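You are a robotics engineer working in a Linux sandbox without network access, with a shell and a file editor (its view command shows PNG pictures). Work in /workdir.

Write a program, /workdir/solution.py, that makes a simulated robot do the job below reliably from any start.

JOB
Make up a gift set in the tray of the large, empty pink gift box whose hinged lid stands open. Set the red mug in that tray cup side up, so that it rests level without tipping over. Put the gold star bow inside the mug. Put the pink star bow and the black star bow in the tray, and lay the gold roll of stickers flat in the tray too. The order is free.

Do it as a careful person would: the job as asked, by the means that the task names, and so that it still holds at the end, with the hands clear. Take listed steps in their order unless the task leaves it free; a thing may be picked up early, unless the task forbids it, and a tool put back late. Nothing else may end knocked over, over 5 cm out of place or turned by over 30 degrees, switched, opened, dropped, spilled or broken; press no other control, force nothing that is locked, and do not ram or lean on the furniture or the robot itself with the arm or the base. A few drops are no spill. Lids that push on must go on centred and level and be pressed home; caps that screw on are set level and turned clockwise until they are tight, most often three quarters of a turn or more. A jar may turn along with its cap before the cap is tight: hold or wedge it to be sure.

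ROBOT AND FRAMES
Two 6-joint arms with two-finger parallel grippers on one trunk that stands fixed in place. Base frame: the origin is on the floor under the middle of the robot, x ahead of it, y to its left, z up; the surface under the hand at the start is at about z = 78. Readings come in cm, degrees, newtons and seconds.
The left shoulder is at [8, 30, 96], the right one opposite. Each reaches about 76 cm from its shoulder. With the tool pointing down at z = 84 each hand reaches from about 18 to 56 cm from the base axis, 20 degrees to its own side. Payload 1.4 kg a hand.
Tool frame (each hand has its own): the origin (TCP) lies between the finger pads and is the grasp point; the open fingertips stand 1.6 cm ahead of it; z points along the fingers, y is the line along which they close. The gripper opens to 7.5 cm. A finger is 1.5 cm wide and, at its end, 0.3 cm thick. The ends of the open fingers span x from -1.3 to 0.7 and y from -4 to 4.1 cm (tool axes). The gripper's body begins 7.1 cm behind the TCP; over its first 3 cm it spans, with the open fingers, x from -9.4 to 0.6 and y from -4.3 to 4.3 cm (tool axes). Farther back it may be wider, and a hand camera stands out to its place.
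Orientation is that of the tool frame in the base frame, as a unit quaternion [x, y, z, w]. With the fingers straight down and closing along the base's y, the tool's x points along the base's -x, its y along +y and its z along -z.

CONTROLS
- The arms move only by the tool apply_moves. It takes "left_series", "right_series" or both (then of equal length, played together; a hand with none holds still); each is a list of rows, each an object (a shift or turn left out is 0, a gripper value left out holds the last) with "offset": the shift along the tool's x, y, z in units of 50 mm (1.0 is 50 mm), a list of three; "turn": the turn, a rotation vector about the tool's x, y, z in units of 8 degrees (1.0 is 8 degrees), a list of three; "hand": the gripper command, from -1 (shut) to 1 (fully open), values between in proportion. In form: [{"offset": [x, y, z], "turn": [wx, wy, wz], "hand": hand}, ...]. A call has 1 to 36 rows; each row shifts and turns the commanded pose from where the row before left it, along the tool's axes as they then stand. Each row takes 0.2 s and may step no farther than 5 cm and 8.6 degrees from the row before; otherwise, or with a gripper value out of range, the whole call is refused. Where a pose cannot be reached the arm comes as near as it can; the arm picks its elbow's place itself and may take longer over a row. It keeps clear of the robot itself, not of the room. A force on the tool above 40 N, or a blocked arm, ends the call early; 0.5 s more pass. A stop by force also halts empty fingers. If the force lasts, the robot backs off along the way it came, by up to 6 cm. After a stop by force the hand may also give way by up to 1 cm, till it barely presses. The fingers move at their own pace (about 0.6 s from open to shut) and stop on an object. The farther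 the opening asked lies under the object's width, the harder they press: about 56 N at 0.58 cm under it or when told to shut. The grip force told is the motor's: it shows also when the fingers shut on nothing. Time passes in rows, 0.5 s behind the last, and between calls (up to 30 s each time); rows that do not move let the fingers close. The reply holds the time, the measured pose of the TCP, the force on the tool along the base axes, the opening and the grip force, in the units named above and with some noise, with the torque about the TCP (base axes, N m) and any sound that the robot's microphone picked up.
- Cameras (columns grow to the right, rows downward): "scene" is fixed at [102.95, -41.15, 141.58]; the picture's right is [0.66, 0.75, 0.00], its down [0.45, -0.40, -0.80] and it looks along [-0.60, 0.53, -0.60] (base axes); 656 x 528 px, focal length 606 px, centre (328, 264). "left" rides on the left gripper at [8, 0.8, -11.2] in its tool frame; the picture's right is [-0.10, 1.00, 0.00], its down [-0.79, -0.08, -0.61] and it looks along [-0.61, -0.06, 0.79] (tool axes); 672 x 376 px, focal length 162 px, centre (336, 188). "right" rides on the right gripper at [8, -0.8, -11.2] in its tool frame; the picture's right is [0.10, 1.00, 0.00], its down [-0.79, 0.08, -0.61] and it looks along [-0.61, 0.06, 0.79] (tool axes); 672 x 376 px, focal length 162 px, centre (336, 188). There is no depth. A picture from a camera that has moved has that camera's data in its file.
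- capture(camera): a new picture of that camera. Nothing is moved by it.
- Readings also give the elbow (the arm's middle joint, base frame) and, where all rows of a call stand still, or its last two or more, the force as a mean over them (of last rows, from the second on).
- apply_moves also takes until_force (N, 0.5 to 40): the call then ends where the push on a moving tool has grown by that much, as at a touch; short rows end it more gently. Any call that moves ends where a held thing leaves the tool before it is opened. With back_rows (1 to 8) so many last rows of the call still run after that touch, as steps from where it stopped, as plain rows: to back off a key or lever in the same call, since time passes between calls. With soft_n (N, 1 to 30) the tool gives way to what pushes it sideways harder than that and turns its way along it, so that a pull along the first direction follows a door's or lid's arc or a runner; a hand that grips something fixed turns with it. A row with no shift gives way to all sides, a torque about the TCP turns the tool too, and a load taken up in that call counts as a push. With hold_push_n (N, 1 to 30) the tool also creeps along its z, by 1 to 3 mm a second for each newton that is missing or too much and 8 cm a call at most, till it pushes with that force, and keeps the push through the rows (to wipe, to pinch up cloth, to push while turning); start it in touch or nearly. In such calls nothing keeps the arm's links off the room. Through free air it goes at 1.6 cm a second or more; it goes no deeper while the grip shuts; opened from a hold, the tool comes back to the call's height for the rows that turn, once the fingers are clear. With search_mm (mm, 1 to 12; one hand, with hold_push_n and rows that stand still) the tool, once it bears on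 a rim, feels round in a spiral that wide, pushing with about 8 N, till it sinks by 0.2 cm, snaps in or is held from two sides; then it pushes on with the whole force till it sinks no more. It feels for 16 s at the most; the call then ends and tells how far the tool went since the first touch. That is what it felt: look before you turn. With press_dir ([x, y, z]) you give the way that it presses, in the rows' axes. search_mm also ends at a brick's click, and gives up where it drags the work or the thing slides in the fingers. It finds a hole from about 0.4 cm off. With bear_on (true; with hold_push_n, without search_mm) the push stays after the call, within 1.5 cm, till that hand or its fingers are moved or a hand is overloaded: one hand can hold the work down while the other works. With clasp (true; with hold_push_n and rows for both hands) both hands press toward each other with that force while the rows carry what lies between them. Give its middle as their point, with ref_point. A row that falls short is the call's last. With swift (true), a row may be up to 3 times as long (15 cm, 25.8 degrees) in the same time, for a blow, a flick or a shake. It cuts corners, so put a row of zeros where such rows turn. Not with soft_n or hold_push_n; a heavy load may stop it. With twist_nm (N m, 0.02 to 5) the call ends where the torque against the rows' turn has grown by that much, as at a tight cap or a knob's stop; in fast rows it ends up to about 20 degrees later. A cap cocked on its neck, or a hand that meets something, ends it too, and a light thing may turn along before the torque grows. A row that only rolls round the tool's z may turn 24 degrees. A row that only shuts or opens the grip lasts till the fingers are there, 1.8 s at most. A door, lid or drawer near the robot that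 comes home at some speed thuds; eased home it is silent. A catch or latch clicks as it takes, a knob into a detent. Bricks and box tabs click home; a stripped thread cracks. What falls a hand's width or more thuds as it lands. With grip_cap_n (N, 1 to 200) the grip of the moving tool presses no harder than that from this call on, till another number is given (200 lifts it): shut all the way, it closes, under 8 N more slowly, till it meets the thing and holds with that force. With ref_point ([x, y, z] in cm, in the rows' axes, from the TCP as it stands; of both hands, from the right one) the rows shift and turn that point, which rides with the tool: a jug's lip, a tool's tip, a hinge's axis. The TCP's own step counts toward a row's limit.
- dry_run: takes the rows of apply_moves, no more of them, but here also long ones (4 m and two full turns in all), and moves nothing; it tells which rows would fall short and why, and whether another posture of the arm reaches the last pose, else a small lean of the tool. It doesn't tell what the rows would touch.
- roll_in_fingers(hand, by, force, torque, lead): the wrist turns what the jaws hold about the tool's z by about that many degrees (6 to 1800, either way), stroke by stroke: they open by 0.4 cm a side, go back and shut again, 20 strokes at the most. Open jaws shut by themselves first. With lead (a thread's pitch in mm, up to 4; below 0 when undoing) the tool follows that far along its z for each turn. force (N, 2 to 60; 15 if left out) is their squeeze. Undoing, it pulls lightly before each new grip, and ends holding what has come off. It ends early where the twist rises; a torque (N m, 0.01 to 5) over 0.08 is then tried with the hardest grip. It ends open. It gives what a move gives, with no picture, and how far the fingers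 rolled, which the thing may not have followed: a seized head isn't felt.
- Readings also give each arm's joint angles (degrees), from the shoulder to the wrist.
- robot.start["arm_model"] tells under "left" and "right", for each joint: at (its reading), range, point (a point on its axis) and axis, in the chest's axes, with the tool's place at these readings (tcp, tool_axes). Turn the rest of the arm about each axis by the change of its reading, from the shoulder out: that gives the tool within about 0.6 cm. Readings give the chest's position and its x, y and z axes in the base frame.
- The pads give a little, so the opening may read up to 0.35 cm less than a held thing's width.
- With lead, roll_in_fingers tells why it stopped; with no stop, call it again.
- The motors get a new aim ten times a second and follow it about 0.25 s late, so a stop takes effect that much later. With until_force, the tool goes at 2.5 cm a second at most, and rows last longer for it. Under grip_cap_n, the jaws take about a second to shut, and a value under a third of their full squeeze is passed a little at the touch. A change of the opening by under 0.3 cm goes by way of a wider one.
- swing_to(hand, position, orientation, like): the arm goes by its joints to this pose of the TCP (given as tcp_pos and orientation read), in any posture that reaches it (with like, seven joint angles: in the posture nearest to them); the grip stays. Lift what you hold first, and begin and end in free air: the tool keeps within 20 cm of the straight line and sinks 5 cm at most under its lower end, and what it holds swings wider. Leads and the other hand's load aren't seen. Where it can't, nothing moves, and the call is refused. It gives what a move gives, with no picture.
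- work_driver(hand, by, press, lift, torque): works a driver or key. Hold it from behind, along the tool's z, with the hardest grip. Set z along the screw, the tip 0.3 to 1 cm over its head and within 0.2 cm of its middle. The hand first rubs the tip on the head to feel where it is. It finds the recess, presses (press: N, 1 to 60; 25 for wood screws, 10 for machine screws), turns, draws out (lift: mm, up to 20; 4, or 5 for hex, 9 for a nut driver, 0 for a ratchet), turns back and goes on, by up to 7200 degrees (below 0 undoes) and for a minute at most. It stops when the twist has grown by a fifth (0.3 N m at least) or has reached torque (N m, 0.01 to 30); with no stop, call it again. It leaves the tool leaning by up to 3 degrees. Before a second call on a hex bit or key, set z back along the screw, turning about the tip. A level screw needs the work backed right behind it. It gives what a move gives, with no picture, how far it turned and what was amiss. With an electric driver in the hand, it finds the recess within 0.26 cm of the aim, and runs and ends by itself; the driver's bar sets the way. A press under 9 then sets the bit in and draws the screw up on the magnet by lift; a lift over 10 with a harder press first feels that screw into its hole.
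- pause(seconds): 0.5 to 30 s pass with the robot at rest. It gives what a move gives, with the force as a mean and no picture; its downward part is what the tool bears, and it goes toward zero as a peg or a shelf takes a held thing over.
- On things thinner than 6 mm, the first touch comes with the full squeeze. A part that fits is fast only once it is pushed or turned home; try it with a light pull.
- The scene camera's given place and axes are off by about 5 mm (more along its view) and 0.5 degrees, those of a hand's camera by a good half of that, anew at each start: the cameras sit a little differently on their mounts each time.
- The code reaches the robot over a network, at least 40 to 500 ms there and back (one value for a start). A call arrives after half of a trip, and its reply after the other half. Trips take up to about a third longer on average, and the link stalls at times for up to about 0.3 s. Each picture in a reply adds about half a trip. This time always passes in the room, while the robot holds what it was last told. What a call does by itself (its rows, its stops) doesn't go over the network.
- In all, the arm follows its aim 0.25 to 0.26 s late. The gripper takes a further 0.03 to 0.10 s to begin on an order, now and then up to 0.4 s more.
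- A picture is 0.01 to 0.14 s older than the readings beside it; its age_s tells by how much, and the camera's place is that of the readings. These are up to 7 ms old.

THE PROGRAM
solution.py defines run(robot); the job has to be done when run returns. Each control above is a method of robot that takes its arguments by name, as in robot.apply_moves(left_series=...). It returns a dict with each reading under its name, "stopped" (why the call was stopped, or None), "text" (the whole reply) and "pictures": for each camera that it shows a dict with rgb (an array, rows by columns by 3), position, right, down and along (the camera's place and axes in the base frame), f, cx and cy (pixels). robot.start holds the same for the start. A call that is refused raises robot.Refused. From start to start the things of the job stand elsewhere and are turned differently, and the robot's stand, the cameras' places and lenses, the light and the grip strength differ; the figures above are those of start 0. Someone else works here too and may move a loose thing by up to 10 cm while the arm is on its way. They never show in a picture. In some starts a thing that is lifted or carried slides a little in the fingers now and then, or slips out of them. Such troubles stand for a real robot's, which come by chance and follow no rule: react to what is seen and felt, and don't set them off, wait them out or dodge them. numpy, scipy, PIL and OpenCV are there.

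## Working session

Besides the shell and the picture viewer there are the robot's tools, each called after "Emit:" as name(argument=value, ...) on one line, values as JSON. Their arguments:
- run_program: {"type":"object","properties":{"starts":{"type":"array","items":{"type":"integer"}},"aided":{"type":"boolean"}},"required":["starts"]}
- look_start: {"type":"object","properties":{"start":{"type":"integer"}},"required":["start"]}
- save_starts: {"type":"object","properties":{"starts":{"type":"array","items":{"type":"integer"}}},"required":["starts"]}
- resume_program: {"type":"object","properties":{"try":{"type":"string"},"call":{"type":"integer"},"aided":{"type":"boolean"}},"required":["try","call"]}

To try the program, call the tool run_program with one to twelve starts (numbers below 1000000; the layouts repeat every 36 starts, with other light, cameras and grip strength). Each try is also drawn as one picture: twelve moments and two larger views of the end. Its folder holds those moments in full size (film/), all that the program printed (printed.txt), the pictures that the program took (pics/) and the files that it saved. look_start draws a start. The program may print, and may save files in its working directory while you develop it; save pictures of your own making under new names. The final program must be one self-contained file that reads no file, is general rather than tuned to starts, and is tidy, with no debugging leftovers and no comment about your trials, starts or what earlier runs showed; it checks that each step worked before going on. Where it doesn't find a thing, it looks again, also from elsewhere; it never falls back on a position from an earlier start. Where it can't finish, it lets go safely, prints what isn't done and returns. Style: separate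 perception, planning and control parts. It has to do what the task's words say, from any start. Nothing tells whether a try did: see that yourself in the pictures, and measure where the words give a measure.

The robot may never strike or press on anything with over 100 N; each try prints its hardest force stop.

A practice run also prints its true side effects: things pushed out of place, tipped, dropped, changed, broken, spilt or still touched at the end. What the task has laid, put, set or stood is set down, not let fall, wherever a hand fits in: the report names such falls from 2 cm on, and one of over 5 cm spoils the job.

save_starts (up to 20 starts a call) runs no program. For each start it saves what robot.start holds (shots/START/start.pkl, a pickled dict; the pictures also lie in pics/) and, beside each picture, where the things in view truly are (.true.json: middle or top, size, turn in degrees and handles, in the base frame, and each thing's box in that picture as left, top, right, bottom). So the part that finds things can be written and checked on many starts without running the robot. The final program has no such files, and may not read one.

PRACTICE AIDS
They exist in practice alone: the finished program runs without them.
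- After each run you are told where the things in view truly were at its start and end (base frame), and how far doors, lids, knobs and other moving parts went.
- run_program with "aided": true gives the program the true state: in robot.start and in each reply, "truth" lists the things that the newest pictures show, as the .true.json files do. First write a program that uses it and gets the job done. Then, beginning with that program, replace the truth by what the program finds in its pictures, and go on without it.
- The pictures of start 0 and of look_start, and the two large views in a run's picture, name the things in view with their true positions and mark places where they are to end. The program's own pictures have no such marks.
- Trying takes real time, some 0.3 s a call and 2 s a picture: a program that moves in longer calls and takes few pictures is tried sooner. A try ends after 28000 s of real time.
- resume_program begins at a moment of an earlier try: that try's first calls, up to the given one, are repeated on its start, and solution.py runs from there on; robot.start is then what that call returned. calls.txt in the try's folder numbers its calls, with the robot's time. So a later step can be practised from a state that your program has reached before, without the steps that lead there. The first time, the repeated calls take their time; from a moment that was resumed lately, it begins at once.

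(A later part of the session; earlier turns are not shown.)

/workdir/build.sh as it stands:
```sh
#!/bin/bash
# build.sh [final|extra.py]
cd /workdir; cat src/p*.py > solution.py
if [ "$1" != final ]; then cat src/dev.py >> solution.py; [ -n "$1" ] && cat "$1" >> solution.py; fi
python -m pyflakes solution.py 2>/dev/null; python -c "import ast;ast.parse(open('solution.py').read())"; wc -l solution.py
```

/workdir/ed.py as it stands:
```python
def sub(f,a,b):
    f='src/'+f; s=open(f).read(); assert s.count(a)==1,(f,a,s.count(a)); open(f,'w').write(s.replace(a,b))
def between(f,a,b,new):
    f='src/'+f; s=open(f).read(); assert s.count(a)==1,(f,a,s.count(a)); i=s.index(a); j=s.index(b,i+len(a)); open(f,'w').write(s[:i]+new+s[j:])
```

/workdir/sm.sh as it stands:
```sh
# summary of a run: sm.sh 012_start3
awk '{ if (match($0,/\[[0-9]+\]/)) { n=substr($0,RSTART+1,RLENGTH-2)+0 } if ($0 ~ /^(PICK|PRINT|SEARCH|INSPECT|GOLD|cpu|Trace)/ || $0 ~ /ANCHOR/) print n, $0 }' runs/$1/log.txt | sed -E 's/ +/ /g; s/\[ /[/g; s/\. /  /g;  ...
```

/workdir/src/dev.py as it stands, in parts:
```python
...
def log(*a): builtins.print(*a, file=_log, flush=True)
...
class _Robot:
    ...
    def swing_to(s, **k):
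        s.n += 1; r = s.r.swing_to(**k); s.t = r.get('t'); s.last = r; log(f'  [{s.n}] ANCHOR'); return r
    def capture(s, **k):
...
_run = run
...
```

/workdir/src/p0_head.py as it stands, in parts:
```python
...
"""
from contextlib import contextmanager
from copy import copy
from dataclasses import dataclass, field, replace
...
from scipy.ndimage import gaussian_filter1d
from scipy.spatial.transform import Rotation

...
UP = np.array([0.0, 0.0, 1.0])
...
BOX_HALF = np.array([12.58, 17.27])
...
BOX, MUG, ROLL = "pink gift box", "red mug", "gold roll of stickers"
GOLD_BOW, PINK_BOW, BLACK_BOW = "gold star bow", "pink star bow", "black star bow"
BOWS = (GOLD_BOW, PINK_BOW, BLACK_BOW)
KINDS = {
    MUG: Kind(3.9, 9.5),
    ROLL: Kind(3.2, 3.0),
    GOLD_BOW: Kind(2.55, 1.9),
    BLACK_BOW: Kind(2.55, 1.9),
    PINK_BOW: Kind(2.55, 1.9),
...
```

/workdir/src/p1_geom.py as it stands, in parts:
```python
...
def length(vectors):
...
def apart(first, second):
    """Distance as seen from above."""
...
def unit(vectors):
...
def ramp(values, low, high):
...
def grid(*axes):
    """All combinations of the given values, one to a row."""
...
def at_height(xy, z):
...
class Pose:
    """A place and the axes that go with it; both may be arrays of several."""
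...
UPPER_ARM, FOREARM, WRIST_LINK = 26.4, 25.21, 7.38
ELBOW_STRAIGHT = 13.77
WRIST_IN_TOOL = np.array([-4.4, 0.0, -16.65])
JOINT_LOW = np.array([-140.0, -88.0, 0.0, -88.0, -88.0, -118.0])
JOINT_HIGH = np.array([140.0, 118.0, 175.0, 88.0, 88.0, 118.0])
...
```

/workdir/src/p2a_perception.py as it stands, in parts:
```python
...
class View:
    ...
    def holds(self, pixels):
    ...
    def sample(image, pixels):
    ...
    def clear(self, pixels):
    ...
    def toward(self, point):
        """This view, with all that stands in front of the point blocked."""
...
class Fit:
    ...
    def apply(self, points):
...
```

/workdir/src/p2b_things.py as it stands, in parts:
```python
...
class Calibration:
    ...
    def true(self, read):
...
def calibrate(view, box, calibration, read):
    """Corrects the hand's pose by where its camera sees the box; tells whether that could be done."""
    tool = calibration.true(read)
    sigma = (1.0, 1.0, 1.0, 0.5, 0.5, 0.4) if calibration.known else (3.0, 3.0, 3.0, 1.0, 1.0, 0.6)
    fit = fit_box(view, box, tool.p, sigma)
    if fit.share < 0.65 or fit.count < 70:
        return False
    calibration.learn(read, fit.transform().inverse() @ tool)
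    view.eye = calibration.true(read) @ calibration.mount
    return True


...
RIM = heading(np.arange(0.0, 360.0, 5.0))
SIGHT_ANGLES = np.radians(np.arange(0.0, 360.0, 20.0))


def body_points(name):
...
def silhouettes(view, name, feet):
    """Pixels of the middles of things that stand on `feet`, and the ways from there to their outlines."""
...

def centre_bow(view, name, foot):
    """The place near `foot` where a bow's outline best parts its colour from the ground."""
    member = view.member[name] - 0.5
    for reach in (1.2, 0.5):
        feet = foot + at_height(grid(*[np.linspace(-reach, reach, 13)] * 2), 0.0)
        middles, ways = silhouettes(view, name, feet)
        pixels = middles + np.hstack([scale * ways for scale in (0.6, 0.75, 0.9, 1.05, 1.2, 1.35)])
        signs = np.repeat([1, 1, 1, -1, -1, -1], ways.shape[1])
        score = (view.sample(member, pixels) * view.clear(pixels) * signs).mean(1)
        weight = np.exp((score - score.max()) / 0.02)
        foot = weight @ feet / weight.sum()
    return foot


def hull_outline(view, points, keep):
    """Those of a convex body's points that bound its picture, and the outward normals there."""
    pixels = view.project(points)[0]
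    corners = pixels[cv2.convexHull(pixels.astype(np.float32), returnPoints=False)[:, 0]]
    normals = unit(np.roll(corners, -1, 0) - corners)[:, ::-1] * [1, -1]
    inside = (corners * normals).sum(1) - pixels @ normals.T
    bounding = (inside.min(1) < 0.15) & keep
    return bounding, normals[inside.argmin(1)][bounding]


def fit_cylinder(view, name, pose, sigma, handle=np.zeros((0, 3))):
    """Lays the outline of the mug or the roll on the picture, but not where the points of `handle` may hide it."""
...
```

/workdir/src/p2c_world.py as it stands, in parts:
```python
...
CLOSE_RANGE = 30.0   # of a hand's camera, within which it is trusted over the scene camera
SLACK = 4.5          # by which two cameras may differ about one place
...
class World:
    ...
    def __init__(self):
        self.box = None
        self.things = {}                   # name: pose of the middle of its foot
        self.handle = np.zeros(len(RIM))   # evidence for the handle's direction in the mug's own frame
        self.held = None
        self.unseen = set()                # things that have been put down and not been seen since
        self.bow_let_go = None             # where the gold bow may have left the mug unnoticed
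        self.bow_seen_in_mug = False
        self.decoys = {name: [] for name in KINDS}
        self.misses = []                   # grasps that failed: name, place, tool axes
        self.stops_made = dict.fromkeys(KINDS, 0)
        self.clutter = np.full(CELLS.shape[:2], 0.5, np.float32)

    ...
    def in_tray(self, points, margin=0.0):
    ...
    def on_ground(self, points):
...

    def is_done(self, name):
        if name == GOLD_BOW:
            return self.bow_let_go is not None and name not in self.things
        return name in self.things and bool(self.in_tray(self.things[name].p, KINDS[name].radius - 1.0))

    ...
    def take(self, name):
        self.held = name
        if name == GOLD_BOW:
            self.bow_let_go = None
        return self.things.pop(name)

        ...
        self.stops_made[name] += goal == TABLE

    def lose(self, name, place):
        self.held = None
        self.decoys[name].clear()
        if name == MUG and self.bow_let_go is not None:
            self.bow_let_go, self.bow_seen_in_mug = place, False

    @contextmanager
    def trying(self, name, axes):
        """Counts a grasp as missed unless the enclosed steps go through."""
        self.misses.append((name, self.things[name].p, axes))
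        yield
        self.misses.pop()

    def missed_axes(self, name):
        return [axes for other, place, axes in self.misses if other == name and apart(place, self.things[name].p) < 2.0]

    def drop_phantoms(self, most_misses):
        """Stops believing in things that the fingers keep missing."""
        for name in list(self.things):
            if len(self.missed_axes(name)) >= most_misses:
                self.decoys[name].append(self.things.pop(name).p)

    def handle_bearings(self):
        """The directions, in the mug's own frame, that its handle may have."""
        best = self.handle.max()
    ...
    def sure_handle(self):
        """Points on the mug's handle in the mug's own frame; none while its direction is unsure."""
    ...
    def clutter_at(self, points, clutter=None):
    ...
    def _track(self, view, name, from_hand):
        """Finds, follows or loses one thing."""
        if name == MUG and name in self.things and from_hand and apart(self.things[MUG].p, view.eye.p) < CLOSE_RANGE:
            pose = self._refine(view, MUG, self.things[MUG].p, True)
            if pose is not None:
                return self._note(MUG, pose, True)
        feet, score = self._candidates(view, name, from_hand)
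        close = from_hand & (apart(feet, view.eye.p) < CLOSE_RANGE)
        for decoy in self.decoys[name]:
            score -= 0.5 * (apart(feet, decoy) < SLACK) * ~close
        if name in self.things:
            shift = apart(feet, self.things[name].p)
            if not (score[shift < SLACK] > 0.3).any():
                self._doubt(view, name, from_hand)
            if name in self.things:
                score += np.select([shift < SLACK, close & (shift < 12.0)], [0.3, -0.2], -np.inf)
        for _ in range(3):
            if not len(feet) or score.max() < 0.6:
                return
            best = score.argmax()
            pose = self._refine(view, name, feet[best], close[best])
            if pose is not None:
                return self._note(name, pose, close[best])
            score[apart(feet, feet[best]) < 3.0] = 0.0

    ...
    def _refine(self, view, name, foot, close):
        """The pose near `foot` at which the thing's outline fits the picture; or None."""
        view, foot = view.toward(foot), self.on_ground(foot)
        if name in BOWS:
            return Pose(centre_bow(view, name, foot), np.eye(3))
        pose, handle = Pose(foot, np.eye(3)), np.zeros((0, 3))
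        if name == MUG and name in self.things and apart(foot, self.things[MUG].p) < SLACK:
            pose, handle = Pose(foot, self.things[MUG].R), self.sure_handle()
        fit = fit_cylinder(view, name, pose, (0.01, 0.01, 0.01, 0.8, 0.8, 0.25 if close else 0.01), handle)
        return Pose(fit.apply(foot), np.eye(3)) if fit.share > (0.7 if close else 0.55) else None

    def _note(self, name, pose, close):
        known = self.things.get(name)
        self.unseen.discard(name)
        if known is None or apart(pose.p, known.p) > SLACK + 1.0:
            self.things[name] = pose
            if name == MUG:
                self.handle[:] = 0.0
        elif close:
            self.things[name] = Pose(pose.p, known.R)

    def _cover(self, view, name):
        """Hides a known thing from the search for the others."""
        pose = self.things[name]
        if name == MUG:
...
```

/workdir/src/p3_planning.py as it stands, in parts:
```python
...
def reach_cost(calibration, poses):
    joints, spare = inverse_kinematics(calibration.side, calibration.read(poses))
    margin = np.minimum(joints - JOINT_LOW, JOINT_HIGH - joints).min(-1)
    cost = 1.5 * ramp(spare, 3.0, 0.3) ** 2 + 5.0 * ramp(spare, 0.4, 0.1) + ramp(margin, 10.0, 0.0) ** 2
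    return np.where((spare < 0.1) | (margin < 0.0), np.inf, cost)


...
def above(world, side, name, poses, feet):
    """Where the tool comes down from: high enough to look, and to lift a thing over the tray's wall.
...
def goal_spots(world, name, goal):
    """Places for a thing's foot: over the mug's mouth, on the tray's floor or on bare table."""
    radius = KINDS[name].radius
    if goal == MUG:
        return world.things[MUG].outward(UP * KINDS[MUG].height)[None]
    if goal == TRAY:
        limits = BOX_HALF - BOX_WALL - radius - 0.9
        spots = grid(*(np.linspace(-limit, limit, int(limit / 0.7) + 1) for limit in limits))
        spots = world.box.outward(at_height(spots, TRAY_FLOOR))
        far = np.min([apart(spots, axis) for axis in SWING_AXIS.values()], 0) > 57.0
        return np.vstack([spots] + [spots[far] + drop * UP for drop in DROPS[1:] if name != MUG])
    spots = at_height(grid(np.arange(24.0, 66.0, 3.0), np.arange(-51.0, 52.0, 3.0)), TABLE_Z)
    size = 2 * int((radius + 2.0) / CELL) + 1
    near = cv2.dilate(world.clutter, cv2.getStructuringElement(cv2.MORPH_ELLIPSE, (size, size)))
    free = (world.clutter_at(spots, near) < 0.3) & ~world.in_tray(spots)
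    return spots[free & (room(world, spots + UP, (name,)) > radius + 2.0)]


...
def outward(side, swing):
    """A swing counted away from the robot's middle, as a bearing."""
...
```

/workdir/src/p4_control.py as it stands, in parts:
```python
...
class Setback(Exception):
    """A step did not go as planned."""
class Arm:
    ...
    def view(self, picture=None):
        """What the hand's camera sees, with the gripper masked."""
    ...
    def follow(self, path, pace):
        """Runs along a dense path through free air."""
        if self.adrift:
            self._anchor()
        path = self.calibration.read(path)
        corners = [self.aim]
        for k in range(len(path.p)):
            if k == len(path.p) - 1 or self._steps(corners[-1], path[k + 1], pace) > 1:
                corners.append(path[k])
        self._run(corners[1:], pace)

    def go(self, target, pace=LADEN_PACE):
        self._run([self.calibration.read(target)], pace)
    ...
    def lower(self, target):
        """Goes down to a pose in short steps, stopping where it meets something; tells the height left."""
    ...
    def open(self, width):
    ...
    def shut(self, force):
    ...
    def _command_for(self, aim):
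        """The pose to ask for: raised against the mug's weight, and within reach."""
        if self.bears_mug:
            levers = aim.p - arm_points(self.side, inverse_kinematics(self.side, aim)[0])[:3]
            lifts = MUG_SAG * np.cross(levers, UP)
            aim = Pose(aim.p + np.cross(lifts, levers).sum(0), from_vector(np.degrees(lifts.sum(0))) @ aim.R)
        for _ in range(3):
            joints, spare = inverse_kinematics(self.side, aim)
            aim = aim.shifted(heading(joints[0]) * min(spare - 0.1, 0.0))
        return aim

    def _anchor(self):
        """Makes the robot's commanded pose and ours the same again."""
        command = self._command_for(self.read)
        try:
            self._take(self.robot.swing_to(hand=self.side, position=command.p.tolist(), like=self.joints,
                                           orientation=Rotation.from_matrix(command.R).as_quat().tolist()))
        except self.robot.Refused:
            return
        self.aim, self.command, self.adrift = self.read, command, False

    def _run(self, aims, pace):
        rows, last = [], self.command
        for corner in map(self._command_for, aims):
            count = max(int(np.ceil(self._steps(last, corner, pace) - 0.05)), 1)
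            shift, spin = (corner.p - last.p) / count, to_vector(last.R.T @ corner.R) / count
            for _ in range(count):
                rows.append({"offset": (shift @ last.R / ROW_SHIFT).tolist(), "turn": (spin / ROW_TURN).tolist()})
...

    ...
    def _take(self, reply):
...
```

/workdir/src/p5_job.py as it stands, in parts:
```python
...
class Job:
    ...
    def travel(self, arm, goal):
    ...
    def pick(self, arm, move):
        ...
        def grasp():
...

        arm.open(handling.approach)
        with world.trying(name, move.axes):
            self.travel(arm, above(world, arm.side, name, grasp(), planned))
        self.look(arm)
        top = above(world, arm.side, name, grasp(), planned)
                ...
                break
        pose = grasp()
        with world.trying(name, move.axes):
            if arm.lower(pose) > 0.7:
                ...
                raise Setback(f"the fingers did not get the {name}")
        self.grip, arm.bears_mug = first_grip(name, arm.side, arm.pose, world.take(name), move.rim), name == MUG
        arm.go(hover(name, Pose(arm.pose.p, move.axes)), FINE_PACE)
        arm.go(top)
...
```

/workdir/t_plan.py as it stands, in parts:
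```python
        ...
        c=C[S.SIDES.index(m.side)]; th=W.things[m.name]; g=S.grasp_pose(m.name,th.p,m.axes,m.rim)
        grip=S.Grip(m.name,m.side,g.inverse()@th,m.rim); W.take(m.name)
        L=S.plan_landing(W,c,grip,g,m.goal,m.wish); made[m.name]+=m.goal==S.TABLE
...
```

```bash
cd /workdir && cat > e1.py <<'EOF'
from ed import *
sub('p2b_things.py',"""    view.eye = calibration.true(read) @ calibration.mount
    return True""","""    view.eye, view.height_doubt = calibration.true(read) @ calibration.mount, 0.25
    return True""")
sub('p2b_things.py',"""SIGHT_ANGLES = np.radians(np.arange(0.0, 360.0, 20.0))
""","""SIGHT_ANGLES = np.radians(np.arange(0.0, 360.0, 20.0))
RIBBON_SIZE = {GOLD_BOW: 0.955, PINK_BOW: 0.975, BLACK_BOW: 1.02}   # of a bow's patch of colour against its outline
""")
between('p2b_things.py','def centre_bow(','def hull_outline(','''def fit_bow(view, name, foot, height_doubt):
    """The place near `foot` where a bow's outline best parts its colour from the ground, and how well it does.

    Where the camera's height is in doubt, the bow's size in the picture has a say in how far away it is.
    """
    member, half = view.member[name] - 0.5, UP * KINDS[name].height / 2
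    rings = RIBBON_SIZE[name] * np.linspace(0.7, 1.3, 6)
    sight = foot + half - view.eye.p
    drop = sight[2]
    for reach, stretch in ((1.3, 0.2), (0.5, 0.1)):
        across = unit(np.cross(sight, UP))
        steps = np.linspace(-reach, reach, 9)
        trials = grid(steps, steps, np.linspace(-stretch, stretch, 7) if height_doubt else [0.0])
        sights = (sight + trials[:, :2] @ [across, unit(np.cross(across, sight))]) * np.exp(trials[:, 2:])
        middles, ways = silhouettes(view, name, view.eye.p + sights - half)
        pixels = middles + np.hstack([ring * ways for ring in rings])
        signs = np.repeat([1, 1, 1, -1, -1, -1], ways.shape[1])
        score = (view.sample(member, pixels) * view.clear(pixels) * signs).mean(1)
        weight = np.exp((score - score.max()) / 0.012)
        sight = weight @ sights / weight.sum()
    trust = height_doubt ** 2 / (height_doubt ** 2 + (0.035 * drop) ** 2)
    return view.eye.p + sight * (trust + (1 - trust) * drop / sight[2]) - half, score.max()


''')
between('p2c_world.py','        view, foot = view.toward(foot), self.on_ground(foot)','    def _note(','''        view, foot, doubt = view.toward(foot), self.on_ground(foot), view.height_doubt * close
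        if name in BOWS:
            foot, score = fit_bow(view, name, foot, doubt)
            return Pose(foot, np.eye(3)) if score > 0.25 or not close else None
        pose, handle = Pose(foot, np.eye(3)), np.zeros((0, 3))
        if name == MUG and name in self.things and apart(foot, self.things[MUG].p) < SLACK:
            pose, handle = Pose(foot, self.things[MUG].R), self.sure_handle()
        fit = fit_cylinder(view, name, pose, (0.01, 0.01, 0.01, 0.8, 0.8, 0.01 + 0.7 * doubt), handle)
        return Pose(fit.apply(foot), np.eye(3)) if fit.share > (0.7 if close else 0.55) else None

''')
sub('p2c_world.py','''        if name == MUG and name in self.things and from_hand and apart(self.things[MUG].p, view.eye.p) < CLOSE_RANGE:
            pose = self._refine(view, MUG, self.things[MUG].p, True)
            if pose is not None:
                return self._note(MUG, pose, True)
''','''        if name in self.things and from_hand and apart(self.things[name].p, view.eye.p) < CLOSE_RANGE:
            pose = self._refine(view, name, self.things[name].p, True)
            if pose is not None:
                return self._note(name, pose, True)
''')
sub('p2c_world.py','''        elif close:
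            self.things[name] = Pose(pose.p, known.R)
''','''        elif close:
            self.things[name] = Pose(pose.p, known.R)
        for other in BOWS if close else ():
            if other != name and other in self.things and apart(self.things[other].p, pose.p) < KINDS[name].radius + 0.3:
                del self.things[other]
''')
between('p2c_world.py','    @contextmanager','    def missed_axes','''    def expect_miss(self, name, axes):
        """Counts a grasp as missed until the thing is taken."""
        self.misses.append((name, self.things[name].p, axes))

''')
sub('p2c_world.py','''        self.held = name
        if name == GOLD_BOW:''','''        self.held = name
        self.misses.pop()
        if name == GOLD_BOW:''')
sub('p2c_world.py','''                self.decoys[name].append(self.things.pop(name).p)

    def handle_bearings''','''                self.decoys[name].append(self.things.pop(name).p)
                self.misses = [miss for miss in self.misses if miss[0] != name]

    def handle_bearings''')
sub('p0_head.py','from contextlib import contextmanager\n','')
sub('p5_job.py','''        arm.open(handling.approach)
        with world.trying(name, move.axes):
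            self.travel(arm, above(world, arm.side, name, grasp(), planned))
''','''        world.expect_miss(name, move.axes)
        arm.open(handling.approach)
        self.travel(arm, above(world, arm.side, name, grasp(), planned))
''')
between('p5_job.py','''        pose = grasp()
        with world.trying''','        self.grip, arm.bears_mug = first_grip','''        if arm.lower(grasp()) > 0.8:
            raise Setback(f"the fingers met something over the {name}")
        arm.shut(handling.force)
        if not arm.holds(name):
            raise Setback(f"the fingers did not get the {name}")
''')
EOF
python e1.py && sed -i 's/W.take(m.name)/W.expect_miss(m.name,m.axes); W.take(m.name)/' t_plan.py && ./build.sh final && time python t_fb.py 012 013
```

```text
1992 solution.py
near 1 sure 1 38 shown score old new dz
 [[ 0.85  0.26  0.05  0.05 -0.2 ]
 [ 1.    0.34  0.1   0.08 -0.11]
 [ 1.    0.37  0.26  0.24 -0.01]
 [ 1.    0.44  0.46  0.44  0.16]
 [ 1.    0.45  1.14  0.77  0.32]]
near 1 sure 0 34 shown score old new dz
 [[ 1.    0.28  0.16  0.13 -1.46]
 [ 1.    0.35  0.38  0.34 -0.31]
 [ 1.    0.39  1.16  0.96  0.43]
 [ 1.    0.44  3.24  1.89  1.02]
 [ 1.    0.45  3.33  5.93  1.42]]
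near 0 sure 1 37 shown score old new dz
 [[ 0.92  0.29  0.04  0.05 -0.36]
 [ 1.    0.31  0.13  0.16 -0.16]
 [ 1.    0.37  0.31  0.46  0.04]
 [ 1.    0.42  0.54  0.72  0.29]
 [ 1.    0.44  0.72  1.02  0.39]]
near 0 sure 0 10 shown score old new dz
 [[ 0.48  0.28  0.14  0.08 -0.55]
 [ 0.95  0.33  0.2   0.19 -0.16]
 [ 1.    0.4   1.2   1.14  0.74]
 [ 1.    0.44  1.69  1.93  1.39]
 [ 1.    0.44  1.97  1.94  1.39]]
rejected though shown [('012_start1', 88, 'p', np.float64(0.25)), ('012_start1', 188, 'b', np.float64(0.03)), ('012_start1', 191, 'b', np.float64(0.2)), ('012_start1', 195, 'b', np.float64(0.23)), ('013_start14', 16, 'p', np.float64(0.14)), ('013_start4', 42, 'g', np.float64(0.22)), ('013_start9', 168, 'p', np.float64(0.25)), ('013_start9', 207, 'p', np.float64(0.2))]
worst [('013_start4', 37, 'g', 1.0, 0.28, 3.33, 5.93, 0.83), ('013_start4', 29, 'g', 1.0, 0.37, 3.26, 2.01, 1.02), ('013_start4', 7, 'g', 1.0, 0.36, 3.19, 1.99, 1.08), ('013_start8', 159, 'p', 1.0, 0.4, 1.66, 1.94, 1.34), ('013_start8', 150, 'p', 1.0, 0.4, 1.6, 1.92, 1.39), ('013_start8', 148, 'p', 1.0, 0.4, 1.61, 1.92, 1.39), ('013_start4', 34, 'g', 1.0, 0.35, 3.33, 1.92, 1.24), ('013_start14', 105, 'b', 1.0, 0.42, 2.38, 1.84, 0.61)]
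real	0m46.578s
user	1m26.945s
sys	0m2.200s
```

```bash
cd /workdir && cat > e2.py <<'EOF'
from ed import *
sub('p0_head.py','from scipy.spatial.transform','from scipy.spatial import ConvexHull\nfrom scipy.spatial.transform')
sub('p2c_world.py','''        self.stops_made = dict''','''        self.taken_from = []               # places on the table where things have been picked up
        self.stops_made = dict''')
sub('p2c_world.py','''    def is_done(self''','''    def surely_table(self, points):
        """Whether points lie between the box and places where things stand or stood."""
        corners = self.box.outward(at_height(grid((-1, 1), (-1, 1)) * (BOX_HALF - 4.0), 0.0))
        places = np.vstack([corners, *self.taken_from, *(pose.p for pose in self.things.values())])
        edges = ConvexHull(places[:, :2]).equations
        return (points[:, :2] @ edges[:, :2].T + edges[:, 2] < 0.5).all(1)

    def is_done(self''')
sub('p2c_world.py','''        self.misses.pop()
''','''        self.misses.pop()
        self.taken_from.append(self.things[name].p)
''')
sub('p3_planning.py','''    free = (world.clutter_at(spots, near) < 0.3) & ~world.in_tray(spots)''','''    free = (world.clutter_at(spots, near) < 0.3) & world.surely_table(spots) & ~world.in_tray(spots)''')
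sub('p1_geom.py','''ELBOW_STRAIGHT = 13.77
''','''ELBOW_STRAIGHT = 13.77
LEAST_SPARE = 0.45   # of the arm's length: when it is stretched further, friction reads as a great force
''')
sub('p3_planning.py','''    cost = 1.5 * ramp(spare, 3.0, 0.3) ** 2 + 5.0 * ramp(spare, 0.4, 0.1) + ramp(margin, 10.0, 0.0) ** 2
    return np.where((spare < 0.1) | (margin < 0.0), np.inf, cost)''','''    cost = 1.5 * ramp(spare, 3.2, 0.6) ** 2 + 5.0 * ramp(spare, 0.8, LEAST_SPARE) + ramp(margin, 10.0, 0.0) ** 2
    return np.where((spare < LEAST_SPARE) | (margin < 0.0), np.inf, cost)''')
sub('p4_control.py','min(spare - 0.1, 0.0))','min(spare - LEAST_SPARE, 0.0))')
sub('p4_control.py','''        self._run(corners[1:], pace)
''','''        self._run(corners[1:], pace)
        self._anchor()
''')
between('p4_control.py','        command = self._command_for(self.read)\n        try','    def _run(','''        orientation = Rotation.from_matrix(self.command.R).as_quat().tolist()
        try:
            self._take(self.robot.swing_to(hand=self.side, position=self.command.p.tolist(),
                                           orientation=orientation, like=self.joints))
            self.adrift = False
        except self.robot.Refused:
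            self.adrift = True

''')
sub('dev.py','''        s.n += 1; r = s.r.swing_to(**k); s.t = r.get('t'); s.last = r; log(f'  [{s.n}] ANCHOR'); return r''','''        try: r = s.r.swing_to(**k)
        except s.Refused as e: s.n += 1; log(f'  [{s.n}] ANCHOR refused {e}'); raise
        s.n += 1; key = k['hand'] + '_tcp_pos'; d = np.subtract(r[key], s.last[key])
        if length(d) > 0.6 or r['stopped']: log(f'  [{s.n}] ANCHOR moved {d}', r['stopped'])
        s.t = r.get('t'); s.last = r; return r''')
EOF
python e2.py && ./build.sh final && time bash allplan.sh
```

```text
2004 solution.py
0 5 [0.7, 2.5, 3.5, 4.4, 2.0]    t 19.4
1 6 [1.1, 1.3, 0.8, 1.3, 3.5, 1.1]    t 27.7
2 5 [0.9, 2.5, 3.6, 4.4, 4.3]    t 18.1
3 5 [2.8, 5.7, 4.4, 4.9, 11.1]    t 10.6
   red mug   left  [76. 14.] [-23  75] -> tray  [72.9 -1.7 78.3] [17 75] cost 11.1 path ((100.0), (2
4 5 [2.0, 0.8, 0.7, 0.3, 0.6]    t 42.5
5 5 [0.9, 2.3, 0.8, 1.2, 1.8]    t 23.1
6 5 [0.3, 1.2, 0.8, 3.0, 1.7]    t 20.2
7 6 [0.6, 2.5, 4.9, 3.0, 4.0, 2.4]    t 23.1
8 6 [1.0, 0.7, 0.7, 6.0, 0.0, 1.2]    t 35.0
9 6 [1.0, 3.4, 3.8, 6.4, 5.0, 2.6]    t 11.1
10 5 [0.6, 1.2, 1.0, 1.2, 2.9]    t 23.9
11 5 [0.8, 1.0, 0.6, 2.1, 1.7]    t 21.4
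12 5 [0.9, 2.2, 1.9, 5.0, 2.1]    t 14.5
13 5 [0.7, 2.4, 4.1, 4.3, 2.4]    t 18.9
14 6 [3.2, 2.1, 2.5, 1.6, 9.7, 2.0]    t 18.4
   red mug   left  [75.  5.] [-3 70] -> table [39.  6. 78.] [-25  70] cost 9.7 path ((91.5), (2.7))
15 5 [2.5, 5.3, 4.5, 5.9, 4.6]    t 11.8
16 6 [0.6, 3.0, 2.0, 7.2, 4.5, 4.0]    t 20.3
   black sta left  [29. 35.] [ 0 10] -> table [42. 24. 78.] [ 0 10] cost 7.2 path ((91.5), (3.0))
17 5 [1.2, 5.5, 4.2, 4.8, 6.9]    t 10.2
18 5 [0.6, 1.2, 2.2, 1.1, 2.1]    t 23.9
19 5 [0.9, 0.2, 0.4, 0.6, 0.1]    t 38.5
20 5 [0.7, 1.7, 1.9, 4.4, 3.1]    t 16.8
21 6 [1.0, 5.0, 4.6, 6.8, 7.1, 4.5]    t 12.4
   red mug   left  [67. 21.] [-3 45] -> table [42. 21. 78.] [36 45] cost 7.1 path ((91.5), (3.0))
22 5 [0.5, 2.4, 3.5, 4.3, 2.6]    t 19.0
23 6 [1.5, 1.8, 2.3, 2.2, 0.1, 1.5]    t 26.5
24 5 [0.2, 2.9, 3.4, 3.8, 2.3]    t 18.2
25 5 [0.5, 1.2, 0.6, 3.8, 1.5]    t 23.9
26 6 [1.3, 2.6, 2.0, 5.9, 3.8, 2.0]    t 18.9
27 5 [0.6, 2.8, 1.8, 5.7, 2.1]    t 18.2
28 5 [0.7, 4.7, 5.4, 2.8, 2.2]    t 14.2
29 5 [1.0, 1.8, 0.7, 2.7, 1.7]    t 22.2
30 6 [1.6, 5.3, 4.6, 6.8, 8.6, 5.0]    t 11.4
   red mug   left  [73. 22.] [-3 55] -> table [57. 15. 78.] [37 55] cost 8.6 path ((91.5), (3.0))
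31 5 [0.3, 0.3, 0.2, 2.3, 1.1]    t 27.6
32 5 [0.4, 3.9, 1.1, 1.6, 1.8]    t 21.6
33 6 [0.4, 1.4, 4.1, 3.3, 3.2, 3.1]    t 19.7
34 5 [1.1, 0.6, 0.7, 0.8, 2.8]    t 24.4
35 5 [0.8, 0.8, 0.6, 2.7, 2.0]    t 25.3
real	7m8.313s
user	6m31.207s
sys	0m16.423s
```

```bash
cd /workdir && ./build.sh
```

```text
2087 solution.py
```

Emit:
run_program(starts=[4,19,9,3,17,21], aided=true)

```text
start 4: the program ran to its end; ended at 373 s after 243 calls; force stops 0; side effects: none; picture: runs/016_start4/film.png
truly, at the start (base frame, cm): mug middle [67.0, -20.1, 82.7], turned 64.0 degrees; pink large magnetic gift box tray top [51.6, -57.3, 78.2], turned -137.0 degrees; star bow middle [64.1, 3.0, 78.9], turned -150.0 degrees; star bow middle [58.0, -26.6, 78.9], turned -50.0 degrees; star bow middle [37.7, -14.2, 78.9], turned -1.0 degrees; seal sticker roll middle [26.7, -44.5, 79.5], turned 52.0 degrees; black rag middle [34.9, -32.1, 78.2]; cord offcut middle [17.6, -48.7, 78.2]; large magnetic gift box middle [51.6, -57.3, 81.5], turned -137.0 degrees
truly, at the end (base frame, cm): mug middle [57.2, -55.5, 83.0], turned 31.0 degrees; pink large magnetic gift box tray top [51.6, -57.3, 78.2], turned -137.0 degrees; star bow middle [55.3, -47.6, 79.2], turned -93.0 degrees; star bow middle [48.0, -64.7, 79.2], turned -62.0 degrees; seal sticker roll middle [46.1, -55.4, 79.8], turned 15.0 degrees; cord offcut middle [17.6, -48.7, 78.2]; large magnetic gift box middle [51.6, -57.3, 81.5], turned -137.0 degrees; black rag middle [34.8, -32.2, 78.1]; pink large magnetic gift box lid middle [65.8, -72.5, 96.8], turned to 125.0 degrees (shut 0.0, open 125.0)
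truly, parts that move: pink large magnetic gift box lid turns from 0 (shut) to 125 (open) degrees: 125 at the start, 125 to 125 on the way, 125 at the end; pink large magnetic gift box ribbon tab turns from -150 (shut) to 150 (open) degrees: -124.6 at the start, -124.6 to -124.6 on the way, -124.6 at the end; gold magnetic gift box lid turns from 0 (shut) to 125 (open) degrees: -0 at the start, -0 to -0 on the way, -0 at the end; gold magnetic gift box ribbon tab turns from -150 (shut) to 150 (open) degrees: 0 at the start, 0 to 0 on the way, 0 at the end; pink sliding gift box ribbon tab turns from -150 (shut) to 150 (open) degrees: -0 at the start, -0 to -0 on the way, -0 at the end; pink sliding gift box drawer slides from 0 (shut) to 100 (open) mm: -0 at the start, -0 to -0 on the way, -0 at the end
Setback: the gold star bow slipped out
Setback: the gold star bow is not where it was
The gift set is made up.

start 19: the program ran to its end; ended at 267 s after 166 calls; force stops 0; side effects: none; picture: runs/016_start19/film.png
truly, at the start (base frame, cm): mug middle [58.5, -25.2, 82.7], turned -121.0 degrees; pink large magnetic gift box tray top [51.6, -57.3, 78.2], turned -137.0 degrees; star bow middle [63.8, -12.2, 78.9], turned -61.0 degrees; star bow middle [40.9, -19.2, 78.9], turned -29.0 degrees; star bow middle [50.2, 1.3, 78.9], turned -12.0 degrees; seal sticker roll middle [27.6, -45.7, 79.5], turned -179.0 degrees; black rag middle [34.9, -32.1, 78.2]; cord offcut middle [17.6, -48.7, 78.2]; large magnetic gift box middle [51.6, -57.3, 81.5], turned -137.0 degrees; gold magnetic gift box ribbon tab middle [81.8, -39.4, 79.3], turned to 0.0 degrees (shut -150.0, open 150.0)
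truly, at the end (base frame, cm): mug middle [53.7, -47.7, 83.0], turned -172.0 degrees; pink large magnetic gift box tray top [51.6, -57.3, 78.2], turned -137.0 degrees; star bow middle [55.3, -47.5, 79.9], turned -105.0 degrees; star bow middle [45.8, -64.5, 79.2], turned -88.0 degrees; star bow middle [50.4, -54.7, 79.2], turned -96.0 degrees; seal sticker roll middle [40.9, -58.3, 79.8], turned 159.0 degrees; cord offcut middle [17.6, -48.7, 78.2]; large magnetic gift box middle [51.6, -57.3, 81.5], turned -137.0 degrees; black rag middle [34.9, -32.1, 78.2]; pink large magnetic gift box lid middle [65.8, -72.5, 96.8], turned to 125.0 degrees (shut 0.0, open 125.0)
truly, parts that move: gold magnetic gift box ribbon tab turns from -150 (shut) to 150 (open) degrees: 0 at the start, 0 to 0 on the way, 0 at the end; pink large magnetic gift box lid turns from 0 (shut) to 125 (open) degrees: 125 at the start, 125 to 125 on the way, 125 at the end; gold magnetic gift box lid turns from 0 (shut) to 125 (open) degrees: -0 at the start, -0 to -0 on the way, -0 at the end; pink sliding gift box ribbon tab turns from -150 (shut) to 150 (open) degrees: -0 at the start, -0 to -0 on the way, -0 at the end; pink large magnetic gift box ribbon tab turns from -150 (shut) to 150 (open) degrees: -124.6 at the start, -124.6 to -124.6 on the way, -124.6 at the end
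The gift set is made up.

start 9: the program ran to its end; ended at 302 s after 215 calls; force stops 0; side effects: none; picture: runs/016_start9/film.png
truly, at the start (base frame, cm): mug middle [68.2, 11.4, 82.7], turned -12.0 degrees; pink large magnetic gift box tray top [77.0, -24.0, 78.2], turned -92.0 degrees; star bow middle [48.2, 26.7, 78.9], turned -3.0 degrees; star bow middle [47.2, 1.4, 78.9], turned 101.0 degrees; star bow middle [35.8, 20.6, 78.9], turned 178.0 degrees; seal sticker roll middle [49.4, -32.3, 79.5], turned -128.0 degrees; cord offcut middle [46.9, -42.0, 78.2]; black rag middle [47.4, -18.0, 78.2]; ribbon spool middle [68.0, 44.0, 79.4], turned -164.0 degrees; large magnetic gift box middle [77.0, -24.0, 81.5], turned -92.0 degrees; sliding gift box middle [66.0, 60.0, 80.2], turned -180.0 degrees
truly, at the end (base frame, cm): mug middle [71.1, -13.8, 83.0], turned -15.0 degrees; pink large magnetic gift box tray top [77.0, -24.0, 78.2], turned -92.0 degrees; star bow middle [74.0, -34.3, 79.2], turned 61.0 degrees; star bow middle [69.0, -28.5, 79.2], turned 101.0 degrees; seal sticker roll middle [72.7, -22.4, 79.8], turned -138.0 degrees; cord offcut middle [46.9, -42.0, 78.2]; sliding gift box middle [66.0, 60.0, 80.2], turned -180.0 degrees; ribbon spool middle [68.0, 44.0, 79.4], turned -164.0 degrees; black rag middle [47.4, -18.0, 78.2]
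truly, parts that move: gold magnetic gift box ribbon tab turns from -150 (shut) to 150 (open) degrees: 0 at the start, 0 to 0 on the way, 0 at the end; pink sliding gift box ribbon tab turns from -150 (shut) to 150 (open) degrees: -0 at the start, -0 to -0 on the way, -0 at the end; pink magnetic gift box ribbon tab turns from -150 (shut) to 150 (open) degrees: 0 at the start, 0 to 0 on the way, 0 at the end; gold magnetic gift box lid turns from 0 (shut) to 125 (open) degrees: -0 at the start, -0 to -0 on the way, -0 at the end; pink sliding gift box drawer slides from 0 (shut) to 100 (open) mm: -0 at the start, -0 to -0 on the way, -0 at the end; pink large magnetic gift box lid turns from 0 (shut) to 125 (open) degrees: 125 at the start, 125 to 125 on the way, 125 at the end; pink large magnetic gift box ribbon tab turns from -150 (shut) to 150 (open) degrees: -124.6 at the start, -124.9 to -124.6 on the way, -124.9 at the end
The gift set is made up.

start 3: the program ran to its end; ended at 256 s after 187 calls; force stops 0; side effects: none; picture: runs/016_start3/film.png
truly, at the start (base frame, cm): mug middle [74.0, 13.6, 82.7], turned -168.0 degrees; pink large magnetic gift box tray top [77.0, -14.0, 78.2], turned -92.0 degrees; star bow middle [48.6, 20.0, 78.9], turned 79.0 degrees; star bow middle [49.0, 7.2, 78.9], turned -103.0 degrees; star bow middle [36.9, 20.1, 78.9], turned 146.0 degrees; seal sticker roll middle [43.4, -21.8, 79.5], turned 170.0 degrees; cord offcut middle [46.9, -32.0, 78.2]; black rag middle [47.4, -8.0, 78.2]; ribbon spool middle [68.0, 54.0, 79.4], turned -164.0 degrees; large magnetic gift box middle [77.0, -14.0, 81.5], turned -92.0 degrees
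truly, at the end (base frame, cm): mug middle [71.6, -3.5, 83.0], turned -135.0 degrees; pink large magnetic gift box tray top [77.0, -14.0, 78.2], turned -92.0 degrees; star bow middle [71.2, -19.9, 79.2], turned -154.0 degrees; star bow middle [73.7, -26.0, 79.2], turned 72.0 degrees; seal sticker roll middle [73.2, -12.6, 79.8], turned -148.0 degrees; cord offcut middle [46.9, -32.0, 78.2]; ribbon spool middle [68.0, 54.0, 79.4], turned -164.0 degrees; sliding gift box middle [66.0, 70.0, 80.2], turned -180.0 degrees
truly, parts that move: gold magnetic gift box lid turns from 0 (shut) to 125 (open) degrees: -0 at the start, -0 to -0 on the way, -0 at the end; gold magnetic gift box ribbon tab turns from -150 (shut) to 150 (open) degrees: 0 at the start, 0 to 0 on the way, 0 at the end; pink sliding gift box ribbon tab turns from -150 (shut) to 150 (open) degrees: -0 at the start, -0 to -0 on the way, -0 at the end; pink sliding gift box drawer slides from 0 (shut) to 100 (open) mm: -0 at the start, -0 to -0 on the way, -0 at the end; pink large magnetic gift box lid turns from 0 (shut) to 125 (open) degrees: 125 at the start, 125 to 125 on the way, 125 at the end; pink large magnetic gift box ribbon tab turns from -150 (shut) to 150 (open) degrees: -124.6 at the start, -124.6 to -124.6 on the way, -124.6 at the end
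The gift set is made up.

start 17: the program ran to its end; ended at 251 s after 199 calls; force stops 0; side effects: none; picture: runs/016_start17/film.png
truly, at the start (base frame, cm): mug middle [70.3, 26.0, 82.7], turned 47.0 degrees; pink large magnetic gift box tray top [77.0, -14.0, 78.2], turned -92.0 degrees; star bow middle [54.6, 25.4, 78.9], turned 136.0 degrees; star bow middle [51.1, 5.6, 78.9], turned 65.0 degrees; star bow middle [43.6, 16.7, 78.9], turned -7.0 degrees; seal sticker roll middle [47.8, -24.5, 79.5], turned 38.0 degrees; cord offcut middle [46.9, -32.0, 78.2]; black rag middle [47.4, -8.0, 78.2]; ribbon spool middle [68.0, 54.0, 79.4], turned -164.0 degrees; large magnetic gift box middle [77.0, -14.0, 81.5], turned -92.0 degrees
truly, at the end (base frame, cm): mug middle [73.3, -3.8, 83.0], turned -19.0 degrees; pink large magnetic gift box tray top [77.0, -14.0, 78.2], turned -92.0 degrees; star bow middle [71.7, -3.8, 79.9], turned 79.0 degrees; star bow middle [73.9, -25.9, 79.2], turned 30.0 degrees; star bow middle [70.7, -20.0, 79.2], turned -50.0 degrees; seal sticker roll middle [72.8, -12.5, 79.8], turned 44.0 degrees; cord offcut middle [46.9, -32.0, 78.2]; sliding gift box middle [66.0, 70.0, 80.2], turned -180.0 degrees; ribbon spool middle [68.0, 54.0, 79.4], turned -164.0 degrees
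truly, parts that move: gold magnetic gift box lid turns from 0 (shut) to 125 (open) degrees: -0 at the start, -0 to -0 on the way, -0 at the end; pink sliding gift box ribbon tab turns from -150 (shut) to 150 (open) degrees: -0 at the start, -0 to -0 on the way, -0 at the end; pink sliding gift box drawer slides from 0 (shut) to 100 (open) mm: -0 at the start, -0 to -0 on the way, -0 at the end; pink large magnetic gift box lid turns from 0 (shut) to 125 (open) degrees: 125 at the start, 125 to 125 on the way, 125 at the end; pink large magnetic gift box ribbon tab turns from -150 (shut) to 150 (open) degrees: -124.6 at the start, -124.6 to -124.6 on the way, -124.6 at the end; gold magnetic gift box ribbon tab turns from -150 (shut) to 150 (open) degrees: 0 at the start, 0 to 0 on the way, 0 at the end
The gift set is made up.

start 21: the program ran to its end; ended at 307 s after 249 calls; force stops 0; side effects: none; picture: runs/016_start21/film.png
truly, at the start (base frame, cm): mug middle [65.6, 19.9, 82.7], turned -158.0 degrees; pink large magnetic gift box tray top [77.0, -14.0, 78.2], turned -92.0 degrees; star bow middle [49.4, 38.6, 78.9], turned 42.0 degrees; star bow middle [54.1, 10.6, 78.9], turned -24.0 degrees; star bow middle [34.8, 11.6, 78.9], turned -61.0 degrees; seal sticker roll middle [45.1, -23.3, 79.5], turned -67.0 degrees; cord offcut middle [46.9, -32.0, 78.2]; black rag middle [47.4, -8.0, 78.2]; ribbon spool middle [68.0, 54.0, 79.4], turned -164.0 degrees; large magnetic gift box middle [77.0, -14.0, 81.5], turned -92.0 degrees
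truly, at the end (base frame, cm): mug middle [72.4, -4.3, 83.0], turned 29.0 degrees; pink large magnetic gift box tray top [77.0, -14.0, 78.2], turned -92.0 degrees; star bow middle [70.9, -5.3, 79.9], turned 163.0 degrees; star bow middle [74.1, -26.4, 79.2], turned -84.0 degrees; star bow middle [71.6, -20.5, 79.2], turned -104.0 degrees; seal sticker roll middle [73.1, -13.9, 79.8], turned -84.0 degrees; cord offcut middle [46.9, -32.0, 78.2]; ribbon spool middle [68.0, 54.0, 79.4], turned -164.0 degrees; sliding gift box middle [66.0, 70.0, 80.2], turned -180.0 degrees
truly, parts that move: pink magnetic gift box ribbon tab turns from -150 (shut) to 150 (open) degrees: 0 at the start, 0 to 0 on the way, 0 at the end; gold magnetic gift box ribbon tab turns from -150 (shut) to 150 (open) degrees: 0 at the start, 0 to 0 on the way, 0 at the end; pink sliding gift box ribbon tab turns from -150 (shut) to 150 (open) degrees: -0 at the start, -0 to -0 on the way, -0 at the end; gold magnetic gift box lid turns from 0 (shut) to 125 (open) degrees: -0 at the start, -0 to -0 on the way, -0 at the end; pink sliding gift box drawer slides from 0 (shut) to 100 (open) mm: -0 at the start, -0 to -0 on the way, -0 at the end; pink large magnetic gift box lid turns from 0 (shut) to 125 (open) degrees: 125 at the start, 125 to 125 on the way, 125 at the end; pink large magnetic gift box ribbon tab turns from -150 (shut) to 150 (open) degrees: -124.6 at the start, -124.7 to -124.6 on the way, -124.7 at the end; pink magnetic gift box lid turns from 0 (shut) to 125 (open) degrees: -0 at the start, -0 to -0 on the way, -0 at the end
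Setback: the gold roll of stickers is not where it was
Setback: no place for the red mug
Setback: the left arm was stopped: stopped in row 8 (left hand): the held thing left the tool; the commanded pose is now the measured one
The gift set is made up.
```

```bash
cd /workdir && ./sm.sh 016_start4; ./sm.sh 016_start21; grep -h ANCHOR runs/016*/log.txt | wc -l; grep -h cpu runs/016*/log.txt
```

```text
6 PICK gold star bow right [30 45 0] rim 0 -> red mug [65.48 -21.25 87.5 ] cost 0.9
28 PRINT Setback: the gold star bow slipped out
29 SEARCH ['gold star bow'] set()
62 PICK gold star bow right [-4 25 0] rim 0 -> red mug [65.48 -21.25 87.5 ] cost 0.8
66 PRINT Setback: the gold star bow is not where it was
67 PICK gold roll of stickers right [5 10 0] rim 0 -> tray [45.46 -54.74 78.3 ] cost 0.6
100 PICK gold star bow right [14 25 0] rim 0 -> red mug [65.48 -21.25 87.5 ] cost 1.6
133 PICK pink star bow right [25 25 -0] rim 0 -> tray [54.89 -47.06 78.3 ] cost 0.2
161 PICK black star bow right [27 20 0] rim 0 -> tray [47.37 -64.12 78.3 ] cost 0.1
198 PICK red mug right [-11 35 0] rim -1 -> tray [55.79 -56.38 78.3 ] cost 0.6
237 INSPECT [] set()
243 PRINT The gift set is made up.
243 cpu 83.607389075
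6 PICK gold star bow left [31 35 0] rim 0 -> red mug [66.42 20.5 87.5 ] cost 0.9
48 PICK gold roll of stickers right [-10 45 0] rim 0 -> tray [70.98 -11.26 79.6 ] cost 11.6
55 PRINT Setback: the gold roll of stickers is not where it was
57 PICK gold roll of stickers right [27 45 0] rim 0 -> tray [72.42 -12.74 79.6 ] cost 8.1
75 [75] ANCHOR moved [0.27 0.08 0.59] None
86 PICK pink star bow right [40 45 -0] rim 0 -> tray [72.73 -26.31 81.3 ] cost 19.1
121 PICK black star bow right [56 40 0] rim 0 -> tray [69.98 -20.51 81.3 ] cost 18.6
151 PICK red mug left [-49 75 -0] rim 1 -> tray [70.47 -3.33 78.3 ] cost 7.8
168 PRINT Setback: no place for the red mug
170 PRINT Setback: the left arm was stopped: stopped in row 8 (left hand): the held thing left the tool; the commanded pose is now
171 PICK red mug left [16 40 0] rim 1 -> table [36 9 78] cost 8.1
212 PICK red mug right [92 65 -0] rim -1 -> tray [70.42 -4.77 78.3 ] cost 5.3
233 [233] ANCHOR moved [0.2 0.05 0.62] None
246 INSPECT [] set()
249 PRINT The gift set is made up.
249 cpu 55.873920143
2
cpu 45.982027982
cpu 66.15474566500001
cpu 55.873920143
cpu 41.713233953
cpu 83.607389075
cpu 49.472832397000005
```

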